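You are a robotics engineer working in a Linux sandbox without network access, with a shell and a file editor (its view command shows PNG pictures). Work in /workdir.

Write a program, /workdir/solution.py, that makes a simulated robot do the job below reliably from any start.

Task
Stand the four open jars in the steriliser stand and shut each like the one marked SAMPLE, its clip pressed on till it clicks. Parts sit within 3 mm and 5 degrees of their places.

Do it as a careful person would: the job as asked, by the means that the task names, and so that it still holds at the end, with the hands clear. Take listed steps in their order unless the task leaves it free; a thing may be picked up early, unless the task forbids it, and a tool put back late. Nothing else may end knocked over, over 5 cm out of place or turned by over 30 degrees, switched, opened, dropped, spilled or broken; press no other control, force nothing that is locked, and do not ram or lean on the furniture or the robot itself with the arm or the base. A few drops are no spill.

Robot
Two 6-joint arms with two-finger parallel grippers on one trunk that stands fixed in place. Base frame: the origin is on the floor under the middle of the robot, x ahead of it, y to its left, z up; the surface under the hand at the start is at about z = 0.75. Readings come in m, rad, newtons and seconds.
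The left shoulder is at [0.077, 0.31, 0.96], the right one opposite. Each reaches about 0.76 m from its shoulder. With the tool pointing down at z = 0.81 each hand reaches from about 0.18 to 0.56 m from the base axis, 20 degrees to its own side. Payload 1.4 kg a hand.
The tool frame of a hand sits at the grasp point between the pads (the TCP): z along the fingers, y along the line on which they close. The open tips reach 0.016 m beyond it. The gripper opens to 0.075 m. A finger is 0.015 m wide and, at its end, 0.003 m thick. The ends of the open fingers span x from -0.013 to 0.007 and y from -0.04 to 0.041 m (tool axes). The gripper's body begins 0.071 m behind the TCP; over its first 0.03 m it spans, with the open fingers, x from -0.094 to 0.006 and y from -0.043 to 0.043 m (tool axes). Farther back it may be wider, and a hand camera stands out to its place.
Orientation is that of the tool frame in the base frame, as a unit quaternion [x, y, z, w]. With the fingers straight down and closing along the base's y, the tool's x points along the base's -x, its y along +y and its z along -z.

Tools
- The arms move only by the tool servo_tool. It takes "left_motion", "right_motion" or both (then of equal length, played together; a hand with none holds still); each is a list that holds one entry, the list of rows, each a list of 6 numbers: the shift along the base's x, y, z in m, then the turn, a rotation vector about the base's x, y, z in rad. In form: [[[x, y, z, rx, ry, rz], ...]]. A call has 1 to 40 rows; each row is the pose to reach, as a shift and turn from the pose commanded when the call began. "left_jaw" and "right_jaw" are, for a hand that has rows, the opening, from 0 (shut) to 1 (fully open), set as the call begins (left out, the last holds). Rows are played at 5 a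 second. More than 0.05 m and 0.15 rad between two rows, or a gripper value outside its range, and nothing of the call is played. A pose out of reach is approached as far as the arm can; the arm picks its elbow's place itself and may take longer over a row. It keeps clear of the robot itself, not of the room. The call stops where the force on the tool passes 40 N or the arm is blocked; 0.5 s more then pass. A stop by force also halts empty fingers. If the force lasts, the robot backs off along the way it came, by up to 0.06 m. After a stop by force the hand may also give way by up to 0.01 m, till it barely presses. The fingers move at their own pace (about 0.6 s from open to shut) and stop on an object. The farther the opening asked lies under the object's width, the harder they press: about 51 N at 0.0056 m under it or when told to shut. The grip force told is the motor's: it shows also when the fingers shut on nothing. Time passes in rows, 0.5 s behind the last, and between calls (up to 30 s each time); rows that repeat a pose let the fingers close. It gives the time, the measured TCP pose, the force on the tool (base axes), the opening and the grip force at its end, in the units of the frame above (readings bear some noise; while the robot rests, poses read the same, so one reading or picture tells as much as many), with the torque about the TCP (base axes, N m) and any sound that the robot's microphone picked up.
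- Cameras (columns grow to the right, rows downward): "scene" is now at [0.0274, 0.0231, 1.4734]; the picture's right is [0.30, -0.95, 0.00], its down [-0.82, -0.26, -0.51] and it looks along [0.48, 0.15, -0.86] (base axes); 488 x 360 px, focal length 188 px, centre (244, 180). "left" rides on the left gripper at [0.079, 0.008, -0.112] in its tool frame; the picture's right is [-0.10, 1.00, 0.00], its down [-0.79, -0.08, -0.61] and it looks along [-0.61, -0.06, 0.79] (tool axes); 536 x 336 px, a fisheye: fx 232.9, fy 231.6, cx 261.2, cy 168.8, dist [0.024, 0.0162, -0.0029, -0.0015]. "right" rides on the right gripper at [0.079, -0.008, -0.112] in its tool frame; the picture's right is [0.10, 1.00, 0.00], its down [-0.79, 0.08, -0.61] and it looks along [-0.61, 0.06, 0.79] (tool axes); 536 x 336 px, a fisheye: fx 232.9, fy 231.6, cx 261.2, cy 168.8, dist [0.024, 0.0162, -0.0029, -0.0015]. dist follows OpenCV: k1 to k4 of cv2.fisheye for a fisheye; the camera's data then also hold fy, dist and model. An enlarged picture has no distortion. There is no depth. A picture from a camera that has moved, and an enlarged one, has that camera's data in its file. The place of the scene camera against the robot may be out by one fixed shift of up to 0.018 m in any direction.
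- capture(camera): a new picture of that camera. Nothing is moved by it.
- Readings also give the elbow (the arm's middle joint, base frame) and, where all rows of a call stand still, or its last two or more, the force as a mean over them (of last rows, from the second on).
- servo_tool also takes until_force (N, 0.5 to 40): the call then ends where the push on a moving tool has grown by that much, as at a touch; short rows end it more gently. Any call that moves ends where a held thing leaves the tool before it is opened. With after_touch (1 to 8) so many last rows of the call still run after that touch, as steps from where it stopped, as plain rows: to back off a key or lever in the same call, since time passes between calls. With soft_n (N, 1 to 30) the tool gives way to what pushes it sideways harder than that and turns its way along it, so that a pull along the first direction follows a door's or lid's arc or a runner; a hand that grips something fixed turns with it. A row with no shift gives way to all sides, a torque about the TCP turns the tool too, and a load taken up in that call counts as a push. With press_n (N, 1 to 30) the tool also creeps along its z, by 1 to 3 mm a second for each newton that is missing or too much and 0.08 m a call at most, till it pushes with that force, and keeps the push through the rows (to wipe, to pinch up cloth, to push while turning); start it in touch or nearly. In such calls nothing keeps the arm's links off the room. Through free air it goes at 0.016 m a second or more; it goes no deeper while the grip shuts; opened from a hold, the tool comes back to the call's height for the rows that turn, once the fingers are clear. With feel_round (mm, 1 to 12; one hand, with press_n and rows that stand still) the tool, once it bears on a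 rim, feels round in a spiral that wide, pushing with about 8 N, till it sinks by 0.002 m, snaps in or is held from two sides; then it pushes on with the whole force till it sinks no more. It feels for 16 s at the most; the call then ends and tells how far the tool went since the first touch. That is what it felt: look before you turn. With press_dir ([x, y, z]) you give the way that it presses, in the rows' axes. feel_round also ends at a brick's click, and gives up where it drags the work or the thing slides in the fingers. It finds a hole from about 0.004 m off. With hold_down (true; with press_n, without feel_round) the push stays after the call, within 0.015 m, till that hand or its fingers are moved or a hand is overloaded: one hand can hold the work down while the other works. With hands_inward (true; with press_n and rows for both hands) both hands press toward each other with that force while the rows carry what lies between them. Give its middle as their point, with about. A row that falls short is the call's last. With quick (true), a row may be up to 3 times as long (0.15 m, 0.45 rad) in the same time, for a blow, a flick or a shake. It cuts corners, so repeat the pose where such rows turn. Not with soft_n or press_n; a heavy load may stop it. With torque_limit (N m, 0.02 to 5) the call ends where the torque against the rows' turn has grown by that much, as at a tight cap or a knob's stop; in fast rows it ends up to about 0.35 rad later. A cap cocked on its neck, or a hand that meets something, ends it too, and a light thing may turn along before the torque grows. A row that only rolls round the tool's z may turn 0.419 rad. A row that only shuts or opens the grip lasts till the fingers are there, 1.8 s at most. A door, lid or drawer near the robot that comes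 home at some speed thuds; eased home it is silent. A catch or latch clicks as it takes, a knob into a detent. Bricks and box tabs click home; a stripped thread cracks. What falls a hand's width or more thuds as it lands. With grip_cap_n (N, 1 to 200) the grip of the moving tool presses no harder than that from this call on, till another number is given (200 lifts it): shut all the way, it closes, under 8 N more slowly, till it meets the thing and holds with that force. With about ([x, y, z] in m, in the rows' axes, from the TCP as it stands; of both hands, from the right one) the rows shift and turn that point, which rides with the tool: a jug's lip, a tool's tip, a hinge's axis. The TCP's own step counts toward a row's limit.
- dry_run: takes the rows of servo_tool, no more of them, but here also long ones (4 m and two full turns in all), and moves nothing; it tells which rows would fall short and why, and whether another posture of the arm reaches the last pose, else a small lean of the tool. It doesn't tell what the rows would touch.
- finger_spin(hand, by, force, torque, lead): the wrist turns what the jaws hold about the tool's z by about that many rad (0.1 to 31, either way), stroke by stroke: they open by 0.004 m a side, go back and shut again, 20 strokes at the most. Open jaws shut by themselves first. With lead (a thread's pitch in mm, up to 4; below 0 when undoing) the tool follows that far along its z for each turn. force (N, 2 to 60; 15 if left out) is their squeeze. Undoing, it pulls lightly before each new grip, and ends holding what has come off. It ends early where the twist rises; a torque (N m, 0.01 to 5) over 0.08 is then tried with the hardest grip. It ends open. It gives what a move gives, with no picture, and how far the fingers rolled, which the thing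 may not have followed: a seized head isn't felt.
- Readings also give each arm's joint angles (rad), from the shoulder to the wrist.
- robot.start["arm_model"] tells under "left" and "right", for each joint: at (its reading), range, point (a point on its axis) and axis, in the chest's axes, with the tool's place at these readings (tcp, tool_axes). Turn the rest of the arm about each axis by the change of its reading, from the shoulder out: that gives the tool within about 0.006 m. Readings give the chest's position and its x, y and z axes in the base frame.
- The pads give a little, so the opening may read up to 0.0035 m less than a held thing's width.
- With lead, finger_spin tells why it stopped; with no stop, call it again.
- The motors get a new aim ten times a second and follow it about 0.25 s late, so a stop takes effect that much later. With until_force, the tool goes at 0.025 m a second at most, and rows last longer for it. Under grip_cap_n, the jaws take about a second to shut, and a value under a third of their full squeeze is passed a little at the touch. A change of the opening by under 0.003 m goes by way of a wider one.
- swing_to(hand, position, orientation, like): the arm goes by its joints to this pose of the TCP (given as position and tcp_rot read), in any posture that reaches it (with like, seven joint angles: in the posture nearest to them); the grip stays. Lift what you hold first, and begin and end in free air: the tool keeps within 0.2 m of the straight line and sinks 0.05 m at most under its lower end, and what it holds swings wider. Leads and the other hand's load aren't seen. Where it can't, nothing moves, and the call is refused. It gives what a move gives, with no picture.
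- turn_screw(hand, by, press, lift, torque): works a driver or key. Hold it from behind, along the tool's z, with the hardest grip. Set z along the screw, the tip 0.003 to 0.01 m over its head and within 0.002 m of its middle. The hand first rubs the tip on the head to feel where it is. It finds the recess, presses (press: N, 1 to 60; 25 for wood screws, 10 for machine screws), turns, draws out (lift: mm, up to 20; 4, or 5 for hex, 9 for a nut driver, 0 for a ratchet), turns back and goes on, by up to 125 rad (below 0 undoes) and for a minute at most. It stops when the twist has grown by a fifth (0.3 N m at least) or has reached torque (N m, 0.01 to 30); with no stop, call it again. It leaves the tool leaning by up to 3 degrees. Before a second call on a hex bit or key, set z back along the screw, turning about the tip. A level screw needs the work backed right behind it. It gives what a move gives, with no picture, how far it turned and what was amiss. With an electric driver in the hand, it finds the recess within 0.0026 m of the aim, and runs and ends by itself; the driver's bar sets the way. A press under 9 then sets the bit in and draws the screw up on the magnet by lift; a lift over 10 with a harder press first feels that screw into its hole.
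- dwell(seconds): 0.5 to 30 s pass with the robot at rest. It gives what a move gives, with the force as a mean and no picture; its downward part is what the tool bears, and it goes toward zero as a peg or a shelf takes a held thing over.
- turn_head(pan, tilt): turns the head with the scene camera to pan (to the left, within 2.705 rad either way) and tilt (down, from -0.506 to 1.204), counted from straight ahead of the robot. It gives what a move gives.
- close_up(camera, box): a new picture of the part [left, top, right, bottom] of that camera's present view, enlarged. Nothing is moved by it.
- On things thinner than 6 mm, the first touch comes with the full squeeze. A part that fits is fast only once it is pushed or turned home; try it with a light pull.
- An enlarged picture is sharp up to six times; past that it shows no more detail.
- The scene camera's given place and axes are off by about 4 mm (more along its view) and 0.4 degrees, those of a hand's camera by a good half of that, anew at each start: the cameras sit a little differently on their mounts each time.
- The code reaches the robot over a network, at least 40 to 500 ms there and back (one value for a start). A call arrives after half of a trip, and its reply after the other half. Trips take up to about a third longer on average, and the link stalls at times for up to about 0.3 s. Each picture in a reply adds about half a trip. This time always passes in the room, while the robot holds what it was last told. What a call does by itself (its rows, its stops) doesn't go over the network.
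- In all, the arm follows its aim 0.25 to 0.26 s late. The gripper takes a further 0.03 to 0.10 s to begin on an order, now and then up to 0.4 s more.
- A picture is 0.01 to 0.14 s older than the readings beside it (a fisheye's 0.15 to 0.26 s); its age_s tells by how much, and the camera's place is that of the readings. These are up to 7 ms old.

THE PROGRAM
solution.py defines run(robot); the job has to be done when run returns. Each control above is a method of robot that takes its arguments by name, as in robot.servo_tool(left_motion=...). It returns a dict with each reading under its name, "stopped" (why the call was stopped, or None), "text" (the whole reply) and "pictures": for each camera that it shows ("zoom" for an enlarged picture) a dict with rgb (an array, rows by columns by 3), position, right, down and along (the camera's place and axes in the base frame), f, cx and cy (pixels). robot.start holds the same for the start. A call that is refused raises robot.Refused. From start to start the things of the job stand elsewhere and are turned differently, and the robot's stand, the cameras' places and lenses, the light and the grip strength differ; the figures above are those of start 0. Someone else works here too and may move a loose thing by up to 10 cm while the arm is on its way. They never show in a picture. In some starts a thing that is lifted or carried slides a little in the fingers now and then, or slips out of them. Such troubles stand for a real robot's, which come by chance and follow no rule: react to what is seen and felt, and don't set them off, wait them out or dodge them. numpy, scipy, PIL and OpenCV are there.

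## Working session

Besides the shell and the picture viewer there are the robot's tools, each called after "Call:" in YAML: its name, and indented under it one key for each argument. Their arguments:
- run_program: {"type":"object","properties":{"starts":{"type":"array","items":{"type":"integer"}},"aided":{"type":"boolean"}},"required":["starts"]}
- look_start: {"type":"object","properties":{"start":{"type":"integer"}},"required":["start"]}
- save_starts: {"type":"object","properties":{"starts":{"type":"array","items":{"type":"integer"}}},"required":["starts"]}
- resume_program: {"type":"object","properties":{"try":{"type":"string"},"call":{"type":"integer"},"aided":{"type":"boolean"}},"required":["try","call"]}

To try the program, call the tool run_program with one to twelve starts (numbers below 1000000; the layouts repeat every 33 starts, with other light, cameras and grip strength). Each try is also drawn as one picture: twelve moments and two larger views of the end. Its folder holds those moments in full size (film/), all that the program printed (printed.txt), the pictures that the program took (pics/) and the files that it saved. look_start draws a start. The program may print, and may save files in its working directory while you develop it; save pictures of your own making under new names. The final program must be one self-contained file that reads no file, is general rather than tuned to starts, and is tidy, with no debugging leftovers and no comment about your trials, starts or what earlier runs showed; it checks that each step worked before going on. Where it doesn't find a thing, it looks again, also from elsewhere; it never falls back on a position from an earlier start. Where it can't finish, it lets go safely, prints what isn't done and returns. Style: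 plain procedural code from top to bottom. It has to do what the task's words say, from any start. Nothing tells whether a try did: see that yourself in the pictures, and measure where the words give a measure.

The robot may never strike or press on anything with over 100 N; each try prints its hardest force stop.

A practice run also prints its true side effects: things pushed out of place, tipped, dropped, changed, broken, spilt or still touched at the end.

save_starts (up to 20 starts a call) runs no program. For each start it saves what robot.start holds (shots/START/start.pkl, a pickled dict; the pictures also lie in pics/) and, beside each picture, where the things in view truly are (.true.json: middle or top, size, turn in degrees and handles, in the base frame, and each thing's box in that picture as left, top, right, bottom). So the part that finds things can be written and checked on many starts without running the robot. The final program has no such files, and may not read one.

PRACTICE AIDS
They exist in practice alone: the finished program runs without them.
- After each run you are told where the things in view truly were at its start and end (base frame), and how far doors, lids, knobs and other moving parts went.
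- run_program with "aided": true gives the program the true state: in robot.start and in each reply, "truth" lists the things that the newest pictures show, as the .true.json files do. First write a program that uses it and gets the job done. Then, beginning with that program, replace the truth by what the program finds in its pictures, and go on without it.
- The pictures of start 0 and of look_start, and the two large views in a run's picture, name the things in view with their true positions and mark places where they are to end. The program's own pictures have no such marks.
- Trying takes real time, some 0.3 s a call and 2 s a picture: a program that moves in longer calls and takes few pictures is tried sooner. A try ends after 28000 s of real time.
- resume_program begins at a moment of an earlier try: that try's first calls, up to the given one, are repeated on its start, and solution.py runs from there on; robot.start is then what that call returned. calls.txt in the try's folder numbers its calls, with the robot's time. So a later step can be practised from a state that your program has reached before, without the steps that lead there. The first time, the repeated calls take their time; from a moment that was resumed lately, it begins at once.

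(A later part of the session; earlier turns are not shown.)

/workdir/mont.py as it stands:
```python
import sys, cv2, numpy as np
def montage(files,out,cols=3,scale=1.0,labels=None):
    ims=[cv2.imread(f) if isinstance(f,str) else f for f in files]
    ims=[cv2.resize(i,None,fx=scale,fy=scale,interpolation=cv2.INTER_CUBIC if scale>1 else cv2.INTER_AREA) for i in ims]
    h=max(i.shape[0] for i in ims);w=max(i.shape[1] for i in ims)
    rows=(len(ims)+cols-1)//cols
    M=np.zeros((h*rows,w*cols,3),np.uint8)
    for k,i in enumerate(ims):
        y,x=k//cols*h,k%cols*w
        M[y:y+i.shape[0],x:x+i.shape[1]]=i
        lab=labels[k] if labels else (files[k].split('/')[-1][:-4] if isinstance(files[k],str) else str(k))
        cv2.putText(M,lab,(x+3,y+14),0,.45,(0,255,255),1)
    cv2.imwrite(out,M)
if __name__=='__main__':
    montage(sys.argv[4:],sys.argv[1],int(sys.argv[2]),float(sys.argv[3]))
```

Call:
run_program:
  starts: [1]

```text
start 1: the program ran to its end; ended at 29 s after 38 calls; force stops 0; side effects: none; picture: runs/005_start1/film.png
truly, at the start (base frame, m): steriliser stand middle [0.51, 0.06, 0.783], turned -90.0 degrees; ratatouille jar middle [0.388, 0.268, 0.799], turned -90.0 degrees; orange rubber ring middle [0.379, 0.425, 0.777], turned 90.0 degrees; glass jar lid middle [0.32, 0.146, 0.769], turned 158.0 degrees; ratatouille jar middle [0.32, 0.056, 0.799], turned 162.0 degrees; orange rubber ring middle [0.453, 0.425, 0.777], turned 105.0 degrees; glass jar lid middle [0.37, -0.205, 0.769], turned -90.0 degrees; ratatouille jar middle [0.695, 0.059, 0.787], turned -1.0 degrees; orange rubber ring middle [0.527, 0.425, 0.777], turned 120.0 degrees; glass jar lid middle [0.401, -0.294, 0.769], turned -132.0 degrees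; ratatouille jar middle [0.54, 0.33, 0.799], turned 105.0 degrees; orange rubber ring middle [0.601, 0.425, 0.777], turned 135.0 degrees; glass jar lid middle [0.693, -0.028, 0.757], turned -135.0 degrees; steel spring clip middle [0.7, -0.223, 0.771], turned 143.0 degrees; steel spring clip middle [0.564, -0.197, 0.783], turned -65.0 degrees; steel spring clip middle [0.47, -0.138, 0.783], turned -170.0 degrees
truly, at the end (base frame, m): steriliser stand middle [0.51, 0.06, 0.783], turned -90.0 degrees; ratatouille jar middle [0.388, 0.268, 0.799], turned -90.0 degrees; orange rubber ring middle [0.379, 0.425, 0.777], turned 90.0 degrees; glass jar lid middle [0.32, 0.146, 0.769], turned 158.0 degrees; ratatouille jar middle [0.32, 0.056, 0.799], turned 162.0 degrees; orange rubber ring middle [0.453, 0.425, 0.777], turned 105.0 degrees; glass jar lid middle [0.37, -0.205, 0.769], turned -90.0 degrees; ratatouille jar middle [0.695, 0.059, 0.787], turned -1.0 degrees; orange rubber ring middle [0.527, 0.425, 0.777], turned 120.0 degrees; glass jar lid middle [0.401, -0.294, 0.769], turned -132.0 degrees; ratatouille jar middle [0.54, 0.33, 0.799], turned 105.0 degrees; orange rubber ring middle [0.601, 0.425, 0.777], turned 135.0 degrees; glass jar lid middle [0.693, -0.028, 0.757], turned -135.0 degrees; steel spring clip middle [0.7, -0.223, 0.771], turned 143.0 degrees; steel spring clip middle [0.564, -0.197, 0.783], turned -65.0 degrees; steel spring clip middle [0.47, -0.138, 0.783], turned -170.0 degrees
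92  0.8021 -0.2292] [-0.8, 0.6, -2.4] None [] 18.7
22.6 [0.394 0.33  0.92 ] [-0.0051  0.0011  0.0036] [-0.3438  1.375  -0.2292] [3.8, 1.9, 1.9] None [] 19.7
23.4 [0.394 0.33  0.95 ] [ 0.0029  0.0017 -0.0098] [-0.2292 -0.1146 -0.2292] [-0.6, 1.7, -3.2] None [] 20.5
24.1 [0.394 0.29  0.95 ] [ 0.0003  0.0002 -0.0089] [-0.3437  0.8021 -1.6041] [0.3, -0.6, -2.3] None [] 21.0
24.9 [0.394 0.33  0.95 ] [-0.0008 -0.0018 -0.0088] [-0.2292  0.8021  1.375 ] [-1.7, 1.3, -3.3] None [] 21.5
25.7 [0.444 0.33  0.95 ] [0.0065 0.0024 0.0027] [ 0.     -2.9787  0.5728] [-7.9, 0.3, -4.1] None [] 22.1
26.4 [0.494 0.33  0.95 ] [-0.0114  0.0024  0.0026] [ 0.     -2.5206  0.3437] [-13.0, -0.9, -4.9] None [] 22.6
left hand would fall short: row 1 (row 1: joint 4 at its end (1 is at the shoulder); short by 0.198 m and 0.0 rad; no clear posture reaches the last pose from here)
time_s: 28.1
left_position: [0.4773, 0.3319, 0.9546]
left_tcp_rot: [-0.003, 1.0, -0.001, 0.011]
left_contact_force: [-13.9, -0.2, -5.5]
left_mean force: [-14.2, -0.11, -4.95]
left_torque: [-0.01, -0.12, 0.02]
left_gripper_width: 0.075
left_finger_force: 0.1
left_joint angles: [-0.072, 0.806, 0.0, 0.792, 1.52, 1.567, -0.066]
left_elbow: [0.2701, 0.3151, 1.143]
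right_position: [0.2932, -0.158, 0.9771]
right_tcp_rot: [-0.004, 1.0, 0.013, 0.0]
right_contact_force: [0.0, -0.9, -0.7]
right_mean force: [-0.11, -0.16, 0.01]
right_torque: [0.02, -0.01, -0.02]
right_gripper_width: 0.075
right_finger_force: 0.1
right_joint angles: [0.463, 0.14, 0.0, 1.686, 1.304, 1.548, 0.454]
right_elbow: [0.1109, -0.2751, 1.221]
chest position: [-0.0001, -0.0, 0.96]
chest axes: [[1.0, 0.0, 0.0], [0.0, 1.0, 0.0], [0.0, 0.0, 1.0]]
head pan, tilt: [0.042, 1.016]
taken
time_s: 29.3
left_position: [0.4774, 0.3319, 0.9546]
left_tcp_rot: [-0.002, 1.0, -0.001, 0.011]
left_contact_force: [-13.5, -0.6, -5.0]
left_torque: [-0.04, -0.08, 0.01]
left_gripper_width: 0.075
left_finger_force: 0.0
left_joint angles: [-0.07, 0.806, 0.0, 0.792, 1.52, 1.567, -0.066]
left_elbow: [0.2701, 0.3151, 1.143]
right_position: [0.2932, -0.158, 0.9771]
right_tcp_rot: [-0.004, 1.0, 0.013, 0.0]
right_contact_force: [-0.3, -0.4, 0.3]
right_torque: [0.0, 0.04, 0.0]
right_gripper_width: 0.075
right_finger_force: 0.0
right_joint angles: [0.463, 0.14, 0.0, 1.686, 1.304, 1.548, 0.454]
right_elbow: [0.1109, -0.2751, 1.221]
chest position: [-0.0001, -0.0, 0.96]
chest axes: [[1.0, 0.0, 0.0], [0.0, 1.0, 0.0], [0.0, 0.0, 1.0]]
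head pan, tilt: [0.199, 1.002] []
['Refused', 'start']
```

```bash
cd /workdir; cat $(ls -d runs/*|tail -1)/printed.txt
```

```text
time_s: 1.0
left_position: [0.2956, 0.3311, 0.9486]
left_tcp_rot: [0.018, 1.0, -0.004, -0.024]
left_contact_force: [5.8, 1.7, 2.1]
left_torque: [0.0, 0.11, -0.08]
left_gripper_width: 0.075
left_finger_force: 0.0
left_joint angles: [-0.106, 0.089, 0.0, 1.866, 1.236, 1.569, -0.143]
left_elbow: [0.1029, 0.3052, 1.2229]
right_position: [0.2932, -0.1581, 0.9771]
right_tcp_rot: [-0.004, 1.0, 0.013, -0.001]
right_contact_force: [1.1, 0.5, -0.5]
right_torque: [0.01, 0.01, -0.02]
right_gripper_width: 0.075
right_finger_force: 0.1
right_joint angles: [0.463, 0.14, 0.0, 1.688, 1.304, 1.548, 0.454]
right_elbow: [0.1109, -0.2751, 1.221]
chest position: [-0.0001, -0.0, 0.96]
chest axes: [[1.0, 0.0, 0.0], [0.0, 1.0, 0.0], [0.0, 0.0, 1.0]]
head pan, tilt: [0.042, 1.016]
['stopped', 'text', 'time_s', 'left_position', 'left_tcp_rot', 'left_contact_force', 'left_torque', 'left_gripper_width', 'left_finger_force', 'left_joint angles', 'left_elbow', 'right_position', 'right_tcp_rot', 'right_contact_force', 'right_torque', 'right_gripper_width', 'right_finger_force', 'right_joint angles', 'right_elbow', 'chest position', 'chest axes', 'head pan, tilt', 'pictures'] []
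1.0 [0.3  0.33 0.95] [-0.0044  0.0011 -0.0014] [-0.4582  2.7494 -2.062 ] [5.8, 1.7, 2.1] None [] 1.0
time_s: 1.8
left_position: [0.3464, 0.3317, 0.949]
left_tcp_rot: [0.003, 1.0, -0.001, 0.002]
left_contact_force: [-5.4, 1.5, -2.0]
left_torque: [-0.03, 0.07, -0.05]
left_gripper_width: 0.075
left_finger_force: 0.1
left_joint angles: [-0.096, 0.23, 0.0, 1.689, 1.216, 1.567, -0.103]
left_elbow: [0.1401, 0.3081, 1.2169]
right_position: [0.2932, -0.158, 0.9771]
right_tcp_rot: [-0.004, 1.0, 0.013, -0.001]
right_contact_force: [-0.8, -0.9, 0.1]
right_torque: [0.01, -0.01, 0.0]
right_gripper_width: 0.075
right_finger_force: 0.1
right_joint angles: [0.463, 0.14, 0.0, 1.688, 1.304, 1.548, 0.454]
right_elbow: [0.1109, -0.2751, 1.221]
left joints allow a turn about the tool's z of: [2.094, -2.269]
chest position: [-0.0001, -0.0, 0.96]
chest axes: [[1.0, 0.0, 0.0], [0.0, 1.0, 0.0], [0.0, 0.0, 1.0]]
head pan, tilt: [0.042, 1.016]
1.8 [0.35 0.33 0.95] [-0.0036  0.0017 -0.001 ] [-0.1146 -0.2292 -0.3438] [-5.4, 1.5, -2.0] None [] 1.7
2.5 [0.4  0.33 0.95] [ 0.0033  0.0023 -0.001 ] [ 0.     -1.9479 -0.4583] [-6.0, 0.5, -3.1] None [] 2.4
3.3 [0.402 0.33  0.95 ] [-0.0012  0.0021  0.0021] [-0.1146 -1.1459 -0.3438] [-9.9, -1.0, -3.3] None [] 3.0
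4.1 [0.404 0.33  0.95 ] [-0.0014  0.002   0.002 ] [-0.1146 -1.0313 -0.3438] [-10.2, -0.1, -3.8] None [] 3.7
4.8 [0.402 0.33  0.95 ] [0.0006 0.002  0.0021] [-0.1146 -1.0313 -0.3438] [-5.7, 1.0, -2.4] None [] 4.4
5.6 [0.4  0.33 0.95] [0.0027 0.002  0.0022] [-0.1146 -1.0313 -0.3438] [-1.2, 0.7, 0.6] None [] 5.1
6.4 [0.398 0.33  0.95 ] [0.0047 0.0019 0.0022] [-0.1146 -1.1459 -0.3438] [4.0, 1.1, 2.4] None [] 6.2
7.1 [0.396 0.33  0.95 ] [0.0047 0.0021 0.0007] [-0.1146 -0.6875 -0.3438] [5.6, 0.2, 3.7] None [] 6.7
7.9 [0.394 0.33  0.95 ] [ 0.0038  0.0016 -0.0019] [-0.2292 -0.1146 -0.3438] [6.8, 1.5, 2.3] None [] 7.2
8.7 [0.394 0.332 0.95 ] [ 0.0037  0.     -0.0019] [-0.2292 -0.1146 -0.2292] [7.1, 1.5, 2.2] None [] 7.8
9.4 [0.394 0.334 0.95 ] [ 0.0036 -0.0007 -0.0018] [-0.1146 -0.1146 -0.1146] [6.5, 1.4, 2.0] None [] 8.4
10.2 [0.394 0.336 0.95 ] [ 0.0035 -0.0022 -0.0018] [-0.1146 -0.1146  0.    ] [7.7, 0.4, 2.1] None [] 8.9
11.0 [0.394 0.338 0.95 ] [ 0.0033 -0.0031 -0.0019] [-0.1146  0.      0.1146] [4.6, -0.6, 1.8] None [] 9.5
11.8 [0.394 0.336 0.95 ] [ 0.0033 -0.0014 -0.0019] [-0.1146  0.      0.1146] [6.1, 0.7, 1.9] None [] 10.6
12.5 [0.394 0.334 0.95 ] [ 0.0031  0.     -0.0018] [-0.2292  0.      0.1146] [5.5, -0.1, 1.6] None [] 11.1
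13.3 [0.394 0.332 0.95 ] [ 0.0031  0.001  -0.002 ] [-0.2292  0.     -0.1146] [7.7, 1.9, 1.7] None [] 11.7
14.1 [0.394 0.33  0.95 ] [ 0.0029  0.0028 -0.0021] [-0.2292  0.1146 -0.1146] [6.3, 2.3, 1.9] None [] 12.4
14.8 [0.394 0.33  0.948] [ 0.0016  0.0021 -0.0015] [-0.2292  0.3438 -0.1146] [7.1, 1.8, 3.3] None [] 12.9
15.6 [0.394 0.33  0.946] [-0.0003  0.0019 -0.0013] [-0.2292  0.8021 -0.2292] [7.1, 1.4, 1.6] None [] 13.4
16.4 [0.394 0.33  0.944] [-0.0007  0.0018 -0.0006] [-0.2292  0.9167 -0.2292] [7.4, 1.4, 2.4] None [] 14.1
17.2 [0.394 0.33  0.942] [-0.0001  0.0017  0.0003] [-0.2292  0.6875 -0.2292] [6.6, 1.6, 1.9] None [] 15.2
17.9 [0.394 0.33  0.944] [ 0.      0.0017 -0.0017] [-0.2292  0.6875 -0.2292] [6.7, 1.9, 2.2] None [] 15.7
18.7 [0.394 0.33  0.946] [-0.0002  0.0016 -0.0036] [-0.2292  0.6875 -0.2292] [5.4, 1.0, 0.8] None [] 16.2
19.5 [0.394 0.33  0.948] [-0.0004  0.0015 -0.0055] [-0.2292  0.8021 -0.2292] [0.6, 1.4, -1.2] None [] 16.9
20.3 [0.394 0.33  0.95 ] [-0.0009  0.0015 -0.0072] [-0.2292  0.9167 -0.2292] [-1.1, 0.6, -1.4] None [] 17.5
21.1 [0.394 0.33  0.95 ] [-0.0008  0.0014 -0.0072] [-0.2292  0.8021 -0.2292] [-0.6, 1.7, -2.0] None [] 18.0
21.8 [0.394 0.33  0.95 ] [-0.0008  0.0014 -0.0071] [-0.2292  0.8021 -0.2292] [-0.8, 0.6, -2.4] None [] 18.7
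22.6 [0.394 0.33  0.92 ] [-0.0051  0.0011  0.0036] [-0.3438  1.375  -0.2292] [3.8, 1.9, 1.9] None [] 19.7
23.4 [0.394 0.33  0.95 ] [ 0.0029  0.0017 -0.0098] [-0.2292 -0.1146 -0.2292] [-0.6, 1.7, -3.2] None [] 20.5
24.1 [0.394 0.29  0.95 ] [ 0.0003  0.0002 -0.0089] [-0.3437  0.8021 -1.6041] [0.3, -0.6, -2.3] None [] 21.0
24.9 [0.394 0.33  0.95 ] [-0.0008 -0.0018 -0.0088] [-0.2292  0.8021  1.375 ] [-1.7, 1.3, -3.3] None [] 21.5
25.7 [0.444 0.33  0.95 ] [0.0065 0.0024 0.0027] [ 0.     -2.9787  0.5728] [-7.9, 0.3, -4.1] None [] 22.1
26.4 [0.494 0.33  0.95 ] [-0.0114  0.0024  0.0026] [ 0.     -2.5206  0.3437] [-13.0, -0.9, -4.9] None [] 22.6
left hand would fall short: row 1 (row 1: joint 4 at its end (1 is at the shoulder); short by 0.198 m and 0.0 rad; no clear posture reaches the last pose from here)
time_s: 28.1
left_position: [0.4773, 0.3319, 0.9546]
left_tcp_rot: [-0.003, 1.0, -0.001, 0.011]
left_contact_force: [-13.9, -0.2, -5.5]
left_mean force: [-14.2, -0.11, -4.95]
left_torque: [-0.01, -0.12, 0.02]
left_gripper_width: 0.075
left_finger_force: 0.1
left_joint angles: [-0.072, 0.806, 0.0, 0.792, 1.52, 1.567, -0.066]
left_elbow: [0.2701, 0.3151, 1.143]
right_position: [0.2932, -0.158, 0.9771]
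right_tcp_rot: [-0.004, 1.0, 0.013, 0.0]
right_contact_force: [0.0, -0.9, -0.7]
right_mean force: [-0.11, -0.16, 0.01]
right_torque: [0.02, -0.01, -0.02]
right_gripper_width: 0.075
right_finger_force: 0.1
right_joint angles: [0.463, 0.14, 0.0, 1.686, 1.304, 1.548, 0.454]
right_elbow: [0.1109, -0.2751, 1.221]
chest position: [-0.0001, -0.0, 0.96]
chest axes: [[1.0, 0.0, 0.0], [0.0, 1.0, 0.0], [0.0, 0.0, 1.0]]
head pan, tilt: [0.042, 1.016]
taken
time_s: 29.3
left_position: [0.4774, 0.3319, 0.9546]
left_tcp_rot: [-0.002, 1.0, -0.001, 0.011]
left_contact_force: [-13.5, -0.6, -5.0]
left_torque: [-0.04, -0.08, 0.01]
left_gripper_width: 0.075
left_finger_force: 0.0
left_joint angles: [-0.07, 0.806, 0.0, 0.792, 1.52, 1.567, -0.066]
left_elbow: [0.2701, 0.3151, 1.143]
right_position: [0.2932, -0.158, 0.9771]
right_tcp_rot: [-0.004, 1.0, 0.013, 0.0]
right_contact_force: [-0.3, -0.4, 0.3]
right_torque: [0.0, 0.04, 0.0]
right_gripper_width: 0.075
right_finger_force: 0.0
right_joint angles: [0.463, 0.14, 0.0, 1.686, 1.304, 1.548, 0.454]
right_elbow: [0.1109, -0.2751, 1.221]
chest position: [-0.0001, -0.0, 0.96]
chest axes: [[1.0, 0.0, 0.0], [0.0, 1.0, 0.0], [0.0, 0.0, 1.0]]
head pan, tilt: [0.199, 1.002] []
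['Refused', 'start']
```

```bash
cd /workdir; python3 mont.py pics/m.png 4 1.0 $(for s in 2 3 6 7 10 12 13 15 16 21 25 28; do echo shots/$s/pics/000_scene.png; done)
```

```text
(no output)
```

View /workdir/pics/m.png

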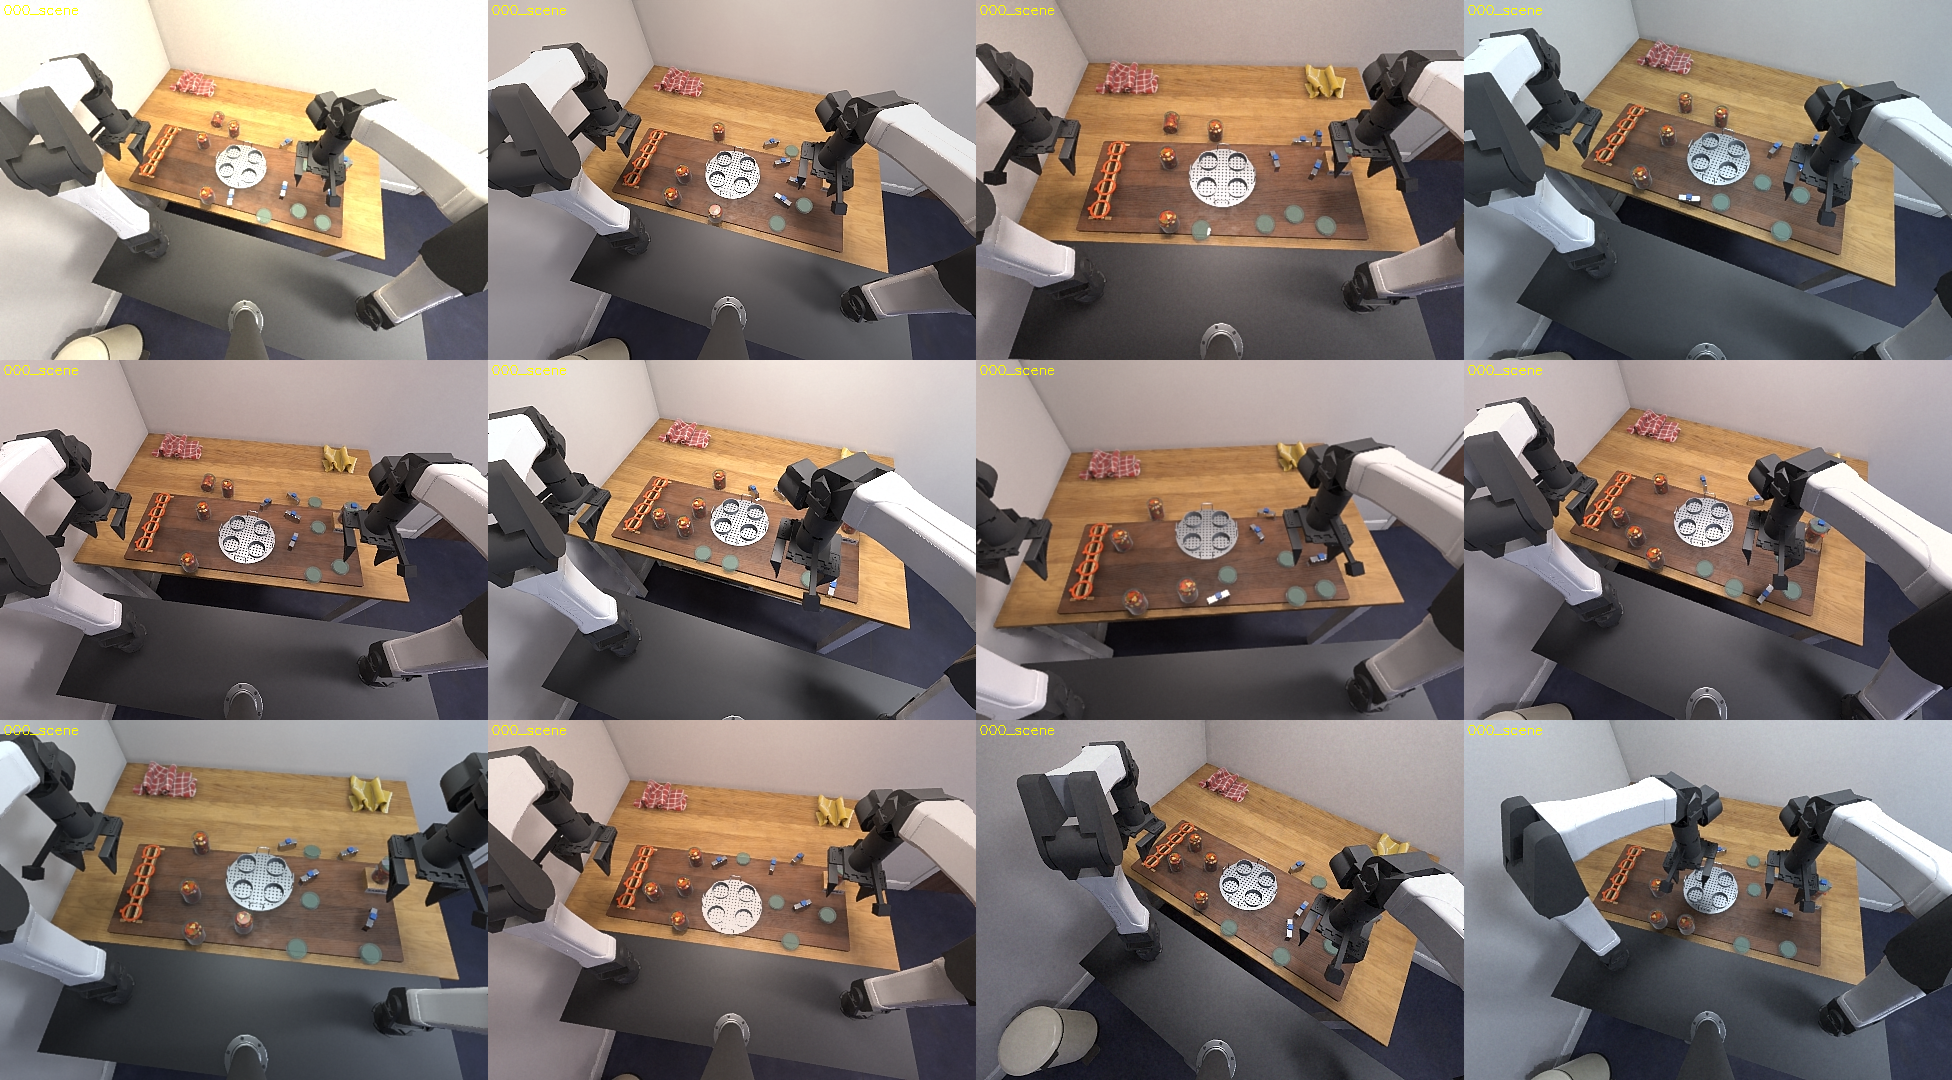

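```bash
mkdir -p /workdir/exp; cd /workdir; cat > exp/base.py <<'E'
import numpy as np, time, pickle, cv2
from scipy.spatial.transform import Rotation as Rot
np.set_printoptions(precision=4,suppress=True,linewidth=170)
SIDE={'left':1,'right':-1}
DOWN=np.diag([-1.,1,-1])
QLO=np.array([-2.583,-1.535,0.035,-1.535,0.035,-2.059]);QHI=np.array([3.019,2.059,3.054,1.535,3.106,2.059])
def rx(a): c,s=np.cos(a),np.sin(a); return np.array([[1,0,0],[0,c,-s],[0,s,c]])
def ry(a): c,s=np.cos(a),np.sin(a); return np.array([[c,0,s],[0,1,0],[-s,0,c]])
def rz(a): c,s=np.cos(a),np.sin(a); return np.array([[c,-s,0],[s,c,0],[0,0,1]])
def rv(R): return Rot.from_matrix(R).as_rotvec()
def rm(v): return Rot.from_rotvec(v).as_matrix()
def fk(hand,q):
    s=SIDE[hand]
    A=rz(-s*q[0]); p=np.array([.06,.3*s,.96])+A@[.02,0,0]
    A=A@ry(q[1]); p=p+A@[0,0,.264]
    A=A@ry(q[2]-np.pi/2); p=p+A@[.245,0,.06]
    A=A@ry(q[3]-np.pi/2); p=p+A@[0,0,-.074]
    R=A@rx(s*(q[4]-np.pi/2))@rz(s*q[5])@DOWN
    return p+R@[.044,0,.1663],R
def ik(hand,p,R):
    s=SIDE[hand]
    w=p-R@[.044,0,.1663]-[.06,.3*s,.96]
    a1=np.arctan2(w[1],w[0])
    pitch,a5,a6=Rot.from_matrix(rz(-a1)@R@DOWN).as_euler('YXZ')
    r=np.hypot(w[0],w[1])-.02+.074*np.sin(pitch); z=w[2]+.074*np.cos(pitch)
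    l1,l2,d=.264,np.hypot(.245,.06),np.hypot(r,z)
    c=(d*d-l1*l1-l2*l2)/(2*l1*l2)
    if abs(c)>1: return None
    bend=np.arccos(c)
    q2=np.arctan2(r,z)-np.arctan2(l2*np.sin(bend),l1+l2*np.cos(bend))
    q3=bend+np.arctan2(.06,.245)
    return np.array([-s*a1,q2,q3,pitch-q2-q3+np.pi,s*a5+np.pi/2,s*a6])
def jac(hand,q):
    p,R=fk(hand,q);J=np.zeros((6,6))
    for i in range(6):
        d=q.copy();d[i]+=1e-6
        p2,R2=fk(hand,d);J[:3,i]=(p2-p)/1e-6;J[3:,i]=rv(R2@R.T)/1e-6
    return J
def joints(r,hand): return np.delete(np.array(r[hand+'_joint angles']),2)
def pose(r,hand): return np.array(r[hand+'_position']),Rot.from_quat(r[hand+'_tcp_rot']).as_matrix()
CMD={}
def swing(robot,hand,p,R):
    r=robot.swing_to(hand=hand,position=[float(v) for v in p],orientation=[float(v) for v in Rot.from_matrix(R).as_quat()])
    CMD[hand]=(np.array(p,float),R); return r
def line(robot,hand,p,R=None,step=.03,turn=.12,hold=0,**kw):
    p0,R0=CMD[hand]; R=R0 if R is None else R
    d=np.array(p)-p0; w=rv(R@R0.T)
    n=int(max(1,np.ceil(np.linalg.norm(d)/step),np.ceil(np.linalg.norm(w)/turn)))
    rows=[[float(v) for v in np.r_[d,w]*min(1,(k+1)/n)] for k in range(n+hold)]
    if 'jaw' in kw: kw[hand+'_jaw']=float(kw.pop('jaw'))
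    r=robot.servo_tool(**{hand+'_motion':[rows]},**kw)
    CMD[hand]=(np.array(p,float),R); return r
def axes(c): return np.array([c['right'],c['down'],c['along']]).T
def project(c,P):
    X=(np.atleast_2d(P)-c['position'])@axes(c)
    u=X[:,:2]/X[:,2:]
    if c.get('model')=='fisheye':
        r=np.hypot(X[:,0],X[:,1])+1e-12;t=np.arctan2(r,X[:,2]);k=c['dist']
        td=t*(1+k[0]*t**2+k[1]*t**4+k[2]*t**6+k[3]*t**8)
        u=X[:,:2]*(td/r)[:,None]
    return u*[c['f'],c.get('fy',c['f'])]+[c['cx'],c['cy']]
def lean(hand,p,tilt,spin=0):
    a=np.arctan2(p[1]-.3*SIDE[hand],p[0]-.06)
    return rz(a)@ry(-np.radians(tilt))@rz(np.radians(spin))@DOWN
def park(robot,hand):
    p=np.array([.17,.48*SIDE[hand],1.0]);return swing(robot,hand,p,lean(hand,p,0))
E
cat > exp/survey.py <<'E'
def run(robot):
    park(robot,'left');park(robot,'right')
    robot.turn_head(pan=0.15,tilt=1.03)
    c=robot.capture(camera='scene')['pictures']['scene']
    out=[c]
    z=800/c['f'];w,h=488/z,360/z
    for x in (.64,.34):
        for y in (.47,.10,-.27):
            u=project(c,[x,y,.77])[0]
            out.append(robot.close_up(camera='scene',box=[float(v) for v in (u[0]-w/2,u[1]-h/2,u[0]+w/2,u[1]+h/2)])['pictures']['zoom'])
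    pickle.dump(out,open('survey.pkl','wb'))
E
cat exp/base.py exp/survey.py > solution.py
python3 - <<'E'
exec(open('exp/base.py').read())
for s in (0,4):
  S=pickle.load(open(f'shots/{s}/start.pkl','rb'))
  for h in SIDE:
    q=np.delete(S['arm_model'][h]['at'],2);p,R=fk(h,q);print(p-pose(S,h)[0],rv(R@pose(S,h)[1].T),ik(h,p,R)-q)
    c=S['pictures'][h];print('  cam',R.T@(c['position']-p),(R.T@axes(c)).T.ravel())
    p=np.array([.17,.48*SIDE[h],1.0]);print(ik(h,p,lean(h,p,0)))
E
```

```text
[0.0001 0.0003 0.    ] [ 0.0001  0.0002 -0.    ] [ 0. -0.  0.  0.  0.  0.]
  cam [ 0.0793  0.0082 -0.1115] [-0.0968  0.9953 -0.0004 -0.7881 -0.0769 -0.6107 -0.6079 -0.0588  0.7918]
[-1.0222 -0.0634  1.8076  1.3974  1.5708  0.    ]
[ 0.0001  0.0001 -0.0002] [ 0.      0.     -0.0003] [-0. -0.  0. -0. -0. -0.]
  cam [ 0.0806 -0.0079 -0.1132] [ 0.0981  0.9951 -0.0004 -0.7879  0.0774 -0.6109 -0.6079  0.0603  0.7916]
[-1.0222 -0.0634  1.8076  1.3974  1.5708 -0.    ]
[ 0.0002 -0.0001 -0.0002] [-0.0009 -0.0015 -0.0008] [ 0.  0. -0.  0.  0. -0.]
  cam [ 0.0798  0.0081 -0.1116] [-0.0966  0.9953  0.0013 -0.7882 -0.0757 -0.6107 -0.6077 -0.0599  0.7919]
[-1.0222 -0.0634  1.8076  1.3974  1.5708  0.    ]
[ 0.0001 -0.     -0.    ] [ 0.0004 -0.0006 -0.0007] [ 0.  0. -0.  0.  0.  0.]
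  cam [ 0.0798 -0.0086 -0.113 ] [ 0.0984  0.9951  0.0007 -0.7881  0.0784 -0.6105 -0.6077  0.0596  0.7919]
[-1.0222 -0.0634  1.8076  1.3974  1.5708 -0.    ]
```

Call:
run_program:
  starts: [2,4]

```text
start 2: the program ran to its end; ended at 6 s after 10 calls; force stops 0; side effects: none; picture: runs/006_start2/film.png
truly, at the start (base frame, m): steriliser stand middle [0.46, 0.16, 0.783], turned -90.0 degrees; ratatouille jar middle [0.677, 0.34, 0.778], turned 90.0 degrees; orange rubber ring middle [0.329, 0.525, 0.777], turned 90.0 degrees; glass jar lid middle [0.3, -0.196, 0.769], turned 122.0 degrees; ratatouille jar middle [0.519, 0.35, 0.799], turned -67.0 degrees; orange rubber ring middle [0.403, 0.525, 0.777], turned 105.0 degrees; glass jar lid middle [0.32, -0.105, 0.769], turned -90.0 degrees; ratatouille jar middle [0.631, 0.244, 0.787], turned -44.0 degrees; orange rubber ring middle [0.477, 0.525, 0.777], turned 120.0 degrees; glass jar lid middle [0.267, 0.015, 0.769], turned -50.0 degrees; ratatouille jar middle [0.279, 0.24, 0.799], turned -71.0 degrees; orange rubber ring middle [0.551, 0.525, 0.777], turned 135.0 degrees; glass jar lid middle [0.53, -0.104, 0.769], turned -90.0 degrees; steel spring clip middle [0.628, -0.006, 0.771], turned -41.0 degrees; steel spring clip middle [0.411, -0.207, 0.783], turned -176.0 degrees; steel spring clip middle [0.298, 0.153, 0.783], turned 7.0 degrees
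truly, at the end (base frame, m): steriliser stand middle [0.46, 0.16, 0.783], turned -90.0 degrees; ratatouille jar middle [0.677, 0.34, 0.778], turned 90.0 degrees; orange rubber ring middle [0.329, 0.525, 0.777], turned 90.0 degrees; glass jar lid middle [0.3, -0.196, 0.769], turned 122.0 degrees; ratatouille jar middle [0.519, 0.35, 0.799], turned -67.0 degrees; orange rubber ring middle [0.403, 0.525, 0.777], turned 105.0 degrees; glass jar lid middle [0.32, -0.105, 0.769], turned -90.0 degrees; ratatouille jar middle [0.631, 0.244, 0.787], turned -44.0 degrees; orange rubber ring middle [0.477, 0.525, 0.777], turned 120.0 degrees; glass jar lid middle [0.267, 0.015, 0.769], turned -50.0 degrees; ratatouille jar middle [0.279, 0.24, 0.799], turned -71.0 degrees; orange rubber ring middle [0.551, 0.525, 0.777], turned 135.0 degrees; glass jar lid middle [0.53, -0.104, 0.769], turned -90.0 degrees; steel spring clip middle [0.628, -0.006, 0.771], turned -41.0 degrees; steel spring clip middle [0.411, -0.207, 0.783], turned -176.0 degrees; steel spring clip middle [0.298, 0.153, 0.783], turned 7.0 degrees

start 4: the program ran to its end; ended at 7 s after 10 calls; force stops 0; side effects: none; picture: runs/006_start4/film.png
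truly, at the start (base frame, m): steriliser stand middle [0.457, 0.059, 0.783], turned -90.0 degrees; ratatouille jar middle [0.351, 0.227, 0.799], turned -57.0 degrees; orange rubber ring middle [0.328, 0.425, 0.777], turned 90.0 degrees; glass jar lid middle [0.259, -0.021, 0.769], turned -158.0 degrees; ratatouille jar middle [0.282, 0.107, 0.799], turned 61.0 degrees; orange rubber ring middle [0.402, 0.425, 0.777], turned 105.0 degrees; glass jar lid middle [0.351, -0.212, 0.769], turned -63.0 degrees; ratatouille jar middle [0.635, 0.139, 0.787], turned 179.0 degrees; orange rubber ring middle [0.476, 0.424, 0.777], turned 120.0 degrees; glass jar lid middle [0.372, -0.306, 0.769], turned 50.0 degrees; ratatouille jar middle [0.455, 0.211, 0.799], turned -95.0 degrees; orange rubber ring middle [0.55, 0.424, 0.777], turned 135.0 degrees; glass jar lid middle [0.641, -0.071, 0.757], turned 47.0 degrees; steel spring clip middle [0.398, -0.105, 0.783], turned -10.0 degrees; steel spring clip middle [0.518, -0.203, 0.783], turned 27.0 degrees; steel spring clip middle [0.644, -0.18, 0.771], turned -94.0 degrees
truly, at the end (base frame, m): steriliser stand middle [0.457, 0.059, 0.783], turned -90.0 degrees; ratatouille jar middle [0.351, 0.227, 0.799], turned -57.0 degrees; orange rubber ring middle [0.328, 0.425, 0.777], turned 90.0 degrees; glass jar lid middle [0.259, -0.021, 0.769], turned -158.0 degrees; ratatouille jar middle [0.282, 0.107, 0.799], turned 61.0 degrees; orange rubber ring middle [0.402, 0.425, 0.777], turned 105.0 degrees; glass jar lid middle [0.351, -0.212, 0.769], turned -63.0 degrees; ratatouille jar middle [0.635, 0.139, 0.787], turned 179.0 degrees; orange rubber ring middle [0.476, 0.424, 0.777], turned 120.0 degrees; glass jar lid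 middle [0.372, -0.306, 0.769], turned 50.0 degrees; ratatouille jar middle [0.455, 0.211, 0.799], turned -95.0 degrees; orange rubber ring middle [0.55, 0.424, 0.777], turned 135.0 degrees; glass jar lid middle [0.641, -0.071, 0.757], turned 47.0 degrees; steel spring clip middle [0.398, -0.105, 0.783], turned -10.0 degrees; steel spring clip middle [0.518, -0.203, 0.783], turned 27.0 degrees; steel spring clip middle [0.644, -0.18, 0.771], turned -94.0 degrees
```

```bash
cd /workdir; ls runs
```

```text
002_start1
004_start0
005_start1
006_start2
006_start4
```

```bash
cd /workdir; cat > ortho.py <<'E'
exec(open('exp/base.py').read())
def ortho(tiles,z=.77,res=.001,x0=.82,x1=.15,y0=.68,y1=-.48):
    xs=np.arange(x0,x1,-res);ys=np.arange(y0,y1,-res)
    X,Y=np.meshgrid(xs,ys,indexing='ij');P=np.stack([X.ravel(),Y.ravel(),np.full(X.size,z)],1)
    out=np.zeros(X.shape+(3,),np.uint8);best=np.full(X.shape,0.)
    for c in tiles:
        u=project(c,P).reshape(X.shape+(2,)).astype(np.float32);h,w=c['rgb'].shape[:2]
        m=np.minimum(np.minimum(u[...,0],w-1-u[...,0]),np.minimum(u[...,1],h-1-u[...,1]))
        im=cv2.remap(c['rgb'],u[...,0],u[...,1],cv2.INTER_CUBIC)
        k=m>best;out[k]=im[k];best[k]=m[k]
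    return out
if __name__=='__main__':
    import sys
    ims=[ortho(pickle.load(open(d+'/survey.pkl','rb'))[1:])[...,::-1] for d in sys.argv[1:]]
    cv2.imwrite('pics/m.png',np.vstack(ims))
E
ls runs/006_start2; python3 ortho.py runs/006_start2 runs/006_start4
```

```text
calls.txt
film
film.png
pics
printed.txt
solution.py
survey.pkl
```

View /workdir/pics/m.png

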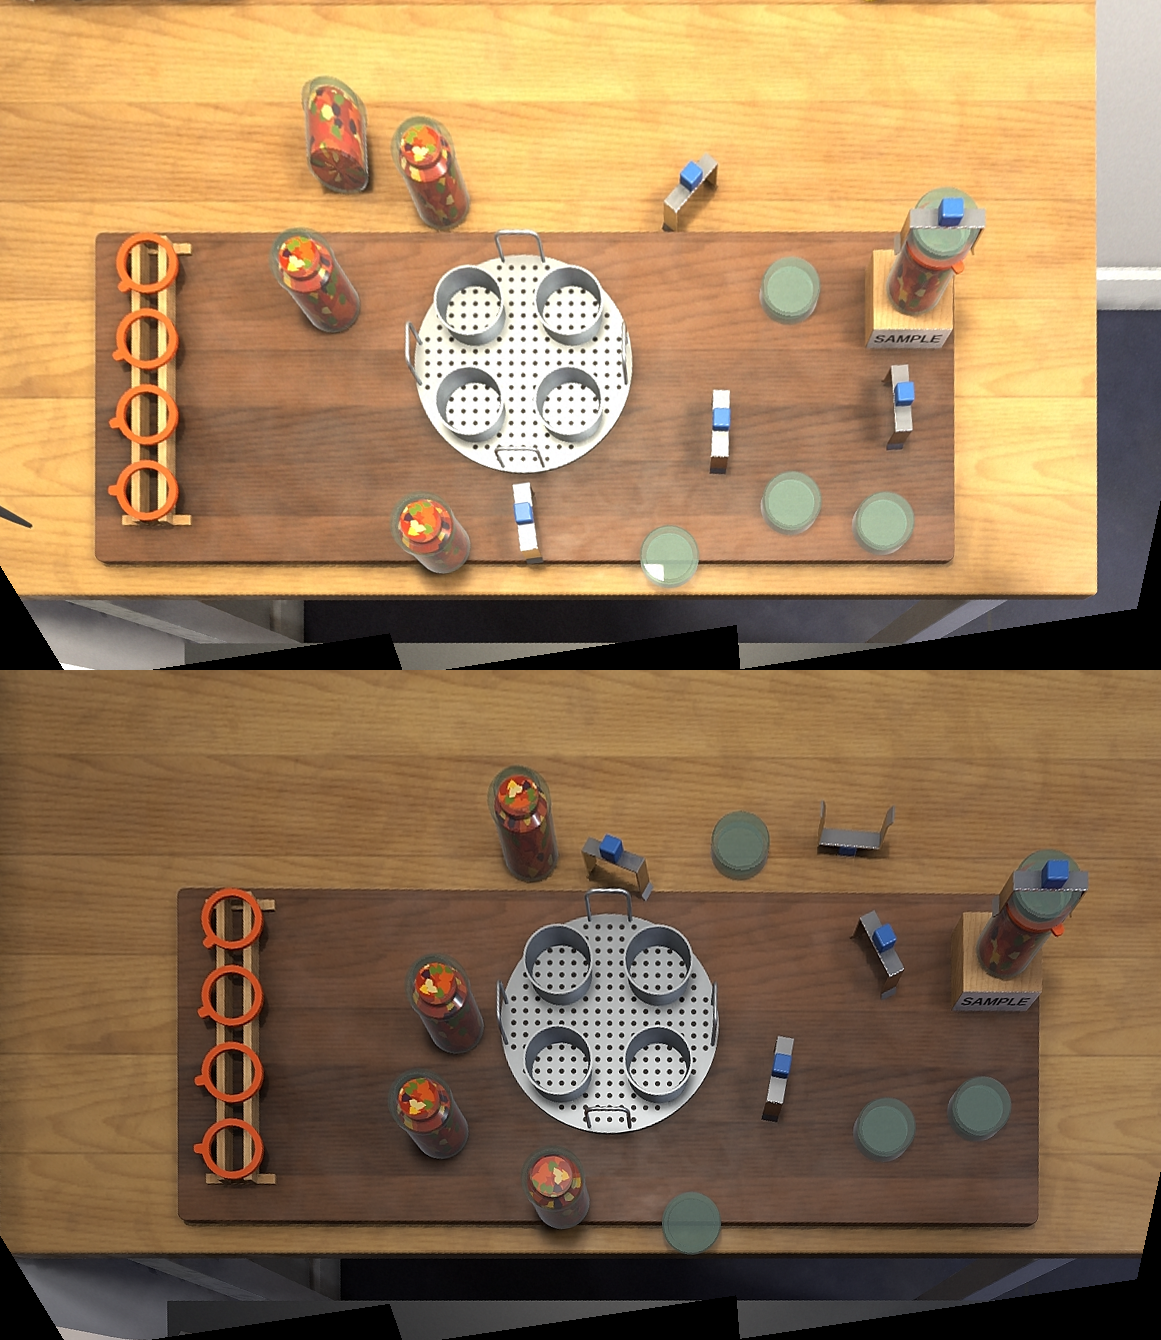

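```bash
cd /workdir; cat >> exp/base.py <<'E'
def zoom(robot,cam,c,P,half):
    """close-up around world point P, half-angle 'half' px in the full picture"""
    u=project(c,P)[0]
    return robot.close_up(camera=cam,box=[float(v) for v in (u[0]-half,u[1]-half,u[0]+half,u[1]+half)])['pictures']['zoom']
def handcam(r,hand):
    p,R=pose(r,hand);s=SIDE[hand]
    A=R@np.array([[-.0975*s,.9952,0],[-.788,-.077*s,-.6107],[-.6079,-.0595*s,.7918]]).T
    return dict(position=p+R@[.0795,.008*s,-.112],right=A[:,0],down=A[:,1],along=A[:,2],f=232.9,fy=231.6,cx=261.2,cy=168.8,dist=[.024,.0162,-.0029,-.0015],model='fisheye')
def lite(r): return {k:v for k,v in r.items() if k not in('pictures',)}
E
cat > exp/e1.py <<'E'
def run(robot):
    out={'grip':[],'cal':[],'dead':[]}
    park(robot,'right')
    robot.turn_head(pan=0.0,tilt=0.9)
    c=robot.capture(camera='scene')['pictures']['scene']
    # left gripper shown to the scene camera from its side and from its camera side
    p=np.array([.50,.05,1.10])
    v=p-c['position'];v/=np.linalg.norm(v)
    for k,jaw in ((0,1),(0,0),(1,1)):
        z=np.cross([1,0,0.3],v);z=z/np.linalg.norm(z);z*=-np.sign(z[1])
        z=np.array([.45,-.87,.2]);z=z-v*(z@v);z/=np.linalg.norm(z)
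        for sg in (1,-1):
            if k==0: y=v*sg;x=np.cross(y,z)
            else: x=v*sg;y=np.cross(z,x)
            R=np.array([x,y,z]).T
            pp=p+z*.08
            q=ik('left',pp,R)
            if q is not None and (q>QLO).all() and (q<QHI).all(): break
        else: print('no pose',k,q);continue
        swing(robot,'left',pp,R);r=line(robot,'left',pp,R,jaw=jaw,hold=3)
        out['grip'].append((lite(r),zoom(robot,'scene',c,p,55)))
    rng=np.random.default_rng(0)
    S=np.array([.406,.11,.765])
    for hand in ('left','right'):
      n=0
      while n<22:
        tilt=rng.uniform(-15,40);head=rng.uniform(-100,100)
        a=np.arctan2(S[1]-.3*SIDE[hand],S[0]-.06)
        R=rz(a+np.radians(head))@ry(-np.radians(tilt))@DOWN
        look=R@[-.3,0,.95]
        p=S+rng.uniform(-.03,.03,3)*[1,1,0]-look*rng.uniform(.24,.30)-R@[.079,0,-.112]
        q=ik(hand,p,R)
        if p[2]<.88 or q is None or (q<QLO+.05).any() or (q>QHI-.05).any(): continue
        if n==0: swing(robot,hand,p+[0,0,.03],R)
        else: line(robot,hand,(p+CMD[hand][0])/2+[0,0,.02],rm(rv(R@CMD[hand][1].T)/2)@CMD[hand][1])
        r=line(robot,hand,p,R,hold=3);n+=1
        out['cal'].append((hand,lite(r),q,zoom(robot,hand,handcam(r,hand),S,105)))
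      if hand=='left':
        p=np.array([.42,.2,.92]);R=lean(hand,p,20);q0=ik(hand,p,R);swing(robot,hand,p,R)
        for i in range(6):
            q=q0.copy()
            for d in [.06]+[-.008]*9+[.008]*9+[-.06]:
                q[i]+=d*(1 if i<3 else 1.6)
                r=line(robot,hand,*fk(hand,q));out['dead'].append((i,q.copy(),lite(r)))
      park(robot,hand)
    pickle.dump(out,open('e1.pkl','wb'))
E
cat exp/base.py exp/e1.py > solution.py
```

```text
(no output)
```

Call:
run_program:
  starts: [3]

```text
start 3: the program crashed; ended at 3 s after 4 calls; force stops 0; side effects: none; picture: runs/007_start3/film.png
truly, at the start (base frame, m): steriliser stand middle [0.406, 0.11, 0.783], turned -90.0 degrees; ratatouille jar middle [0.337, 0.285, 0.799], turned -94.0 degrees; orange rubber ring middle [0.274, 0.474, 0.777], turned 90.0 degrees; glass jar lid middle [0.342, -0.177, 0.769], turned -173.0 degrees; ratatouille jar middle [0.241, 0.288, 0.799], turned -6.0 degrees; orange rubber ring middle [0.348, 0.475, 0.777], turned 105.0 degrees; glass jar lid middle [0.249, -0.093, 0.769], turned 110.0 degrees; ratatouille jar middle [0.578, 0.218, 0.787], turned -115.0 degrees; orange rubber ring middle [0.422, 0.475, 0.777], turned 120.0 degrees; glass jar lid middle [0.581, -0.105, 0.757], turned 142.0 degrees; ratatouille jar middle [0.222, 0.121, 0.799], turned 28.0 degrees; orange rubber ring middle [0.496, 0.475, 0.777], turned 135.0 degrees; glass jar lid middle [0.578, -0.206, 0.757], turned 180.0 degrees; steel spring clip middle [0.497, -0.071, 0.783], turned 119.0 degrees; steel spring clip middle [0.423, -0.138, 0.783], turned 82.0 degrees; steel spring clip middle [0.591, -0.013, 0.771], turned 121.0 degrees
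truly, at the end (base frame, m): steriliser stand middle [0.406, 0.11, 0.783], turned -90.0 degrees; ratatouille jar middle [0.337, 0.285, 0.799], turned -94.0 degrees; orange rubber ring middle [0.274, 0.474, 0.777], turned 90.0 degrees; glass jar lid middle [0.342, -0.177, 0.769], turned -173.0 degrees; ratatouille jar middle [0.241, 0.288, 0.799], turned -6.0 degrees; orange rubber ring middle [0.348, 0.475, 0.777], turned 105.0 degrees; glass jar lid middle [0.249, -0.093, 0.769], turned 110.0 degrees; ratatouille jar middle [0.578, 0.218, 0.787], turned -115.0 degrees; orange rubber ring middle [0.422, 0.475, 0.777], turned 120.0 degrees; glass jar lid middle [0.581, -0.105, 0.757], turned 142.0 degrees; ratatouille jar middle [0.222, 0.121, 0.799], turned 28.0 degrees; orange rubber ring middle [0.496, 0.475, 0.777], turned 135.0 degrees; glass jar lid middle [0.578, -0.206, 0.757], turned 180.0 degrees; steel spring clip middle [0.497, -0.071, 0.783], turned 119.0 degrees; steel spring clip middle [0.423, -0.138, 0.783], turned 82.0 degrees; steel spring clip middle [0.591, -0.013, 0.771], turned 121.0 degrees
Traceback (most recent call last):
  File "solution.py", line 95, in run
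    swing(robot,'left',pp,R);r=line(robot,'left',pp,R,jaw=jaw,hold=3)
    ~~~~~^^^^^^^^^^^^^^^^^^^
  File "solution.py", line 43, in swing
    r=robot.swing_to(hand=hand,position=[float(v) for v in p],orientation=[float(v) for v in Rot.from_matrix(R).as_quat()])
Refused: it found no way there; nothing moved
```

```bash
cd /workdir; D=$(ls -d runs/*|tail -1); ls $D/pics | wc -l; python3 mont.py pics/m.png 3 1.3 $D/pics/00[2-7]_zoom.png
```

```text
8[ WARN:0@0.008] global loadsave.cpp:275 findDecoder imread_('runs/007_start3/pics/00[2-7]_zoom.png'): can't open/read file: check file path/integrity
Traceback (most recent call last):
  File "/workdir/mont.py", line 15, in <module>
    montage(sys.argv[4:],sys.argv[1],int(sys.argv[2]),float(sys.argv[3]))
    ~~~~~~~^^^^^^^^^^^^^^^^^^^^^^^^^^^^^^^^^^^^^^^^^^^^^^^^^^^^^^^^^^^^^^
  File "/workdir/mont.py", line 4, in montage
    ims=[cv2.resize(i,None,fx=scale,fy=scale,interpolation=cv2.INTER_CUBIC if scale>1 else cv2.INTER_AREA) for i in ims]
         ~~~~~~~~~~^^^^^^^^^^^^^^^^^^^^^^^^^^^^^^^^^^^^^^^^^^^^^^^^^^^^^^^^^^^^^^^^^^^^^^^^^^^^^^^^^^^^^^^
cv2.error: OpenCV(4.12.0) /io/opencv/modules/imgproc/src/resize.cpp:4208: error: (-215:Assertion failed) !ssize.empty() in function 'resize'
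```

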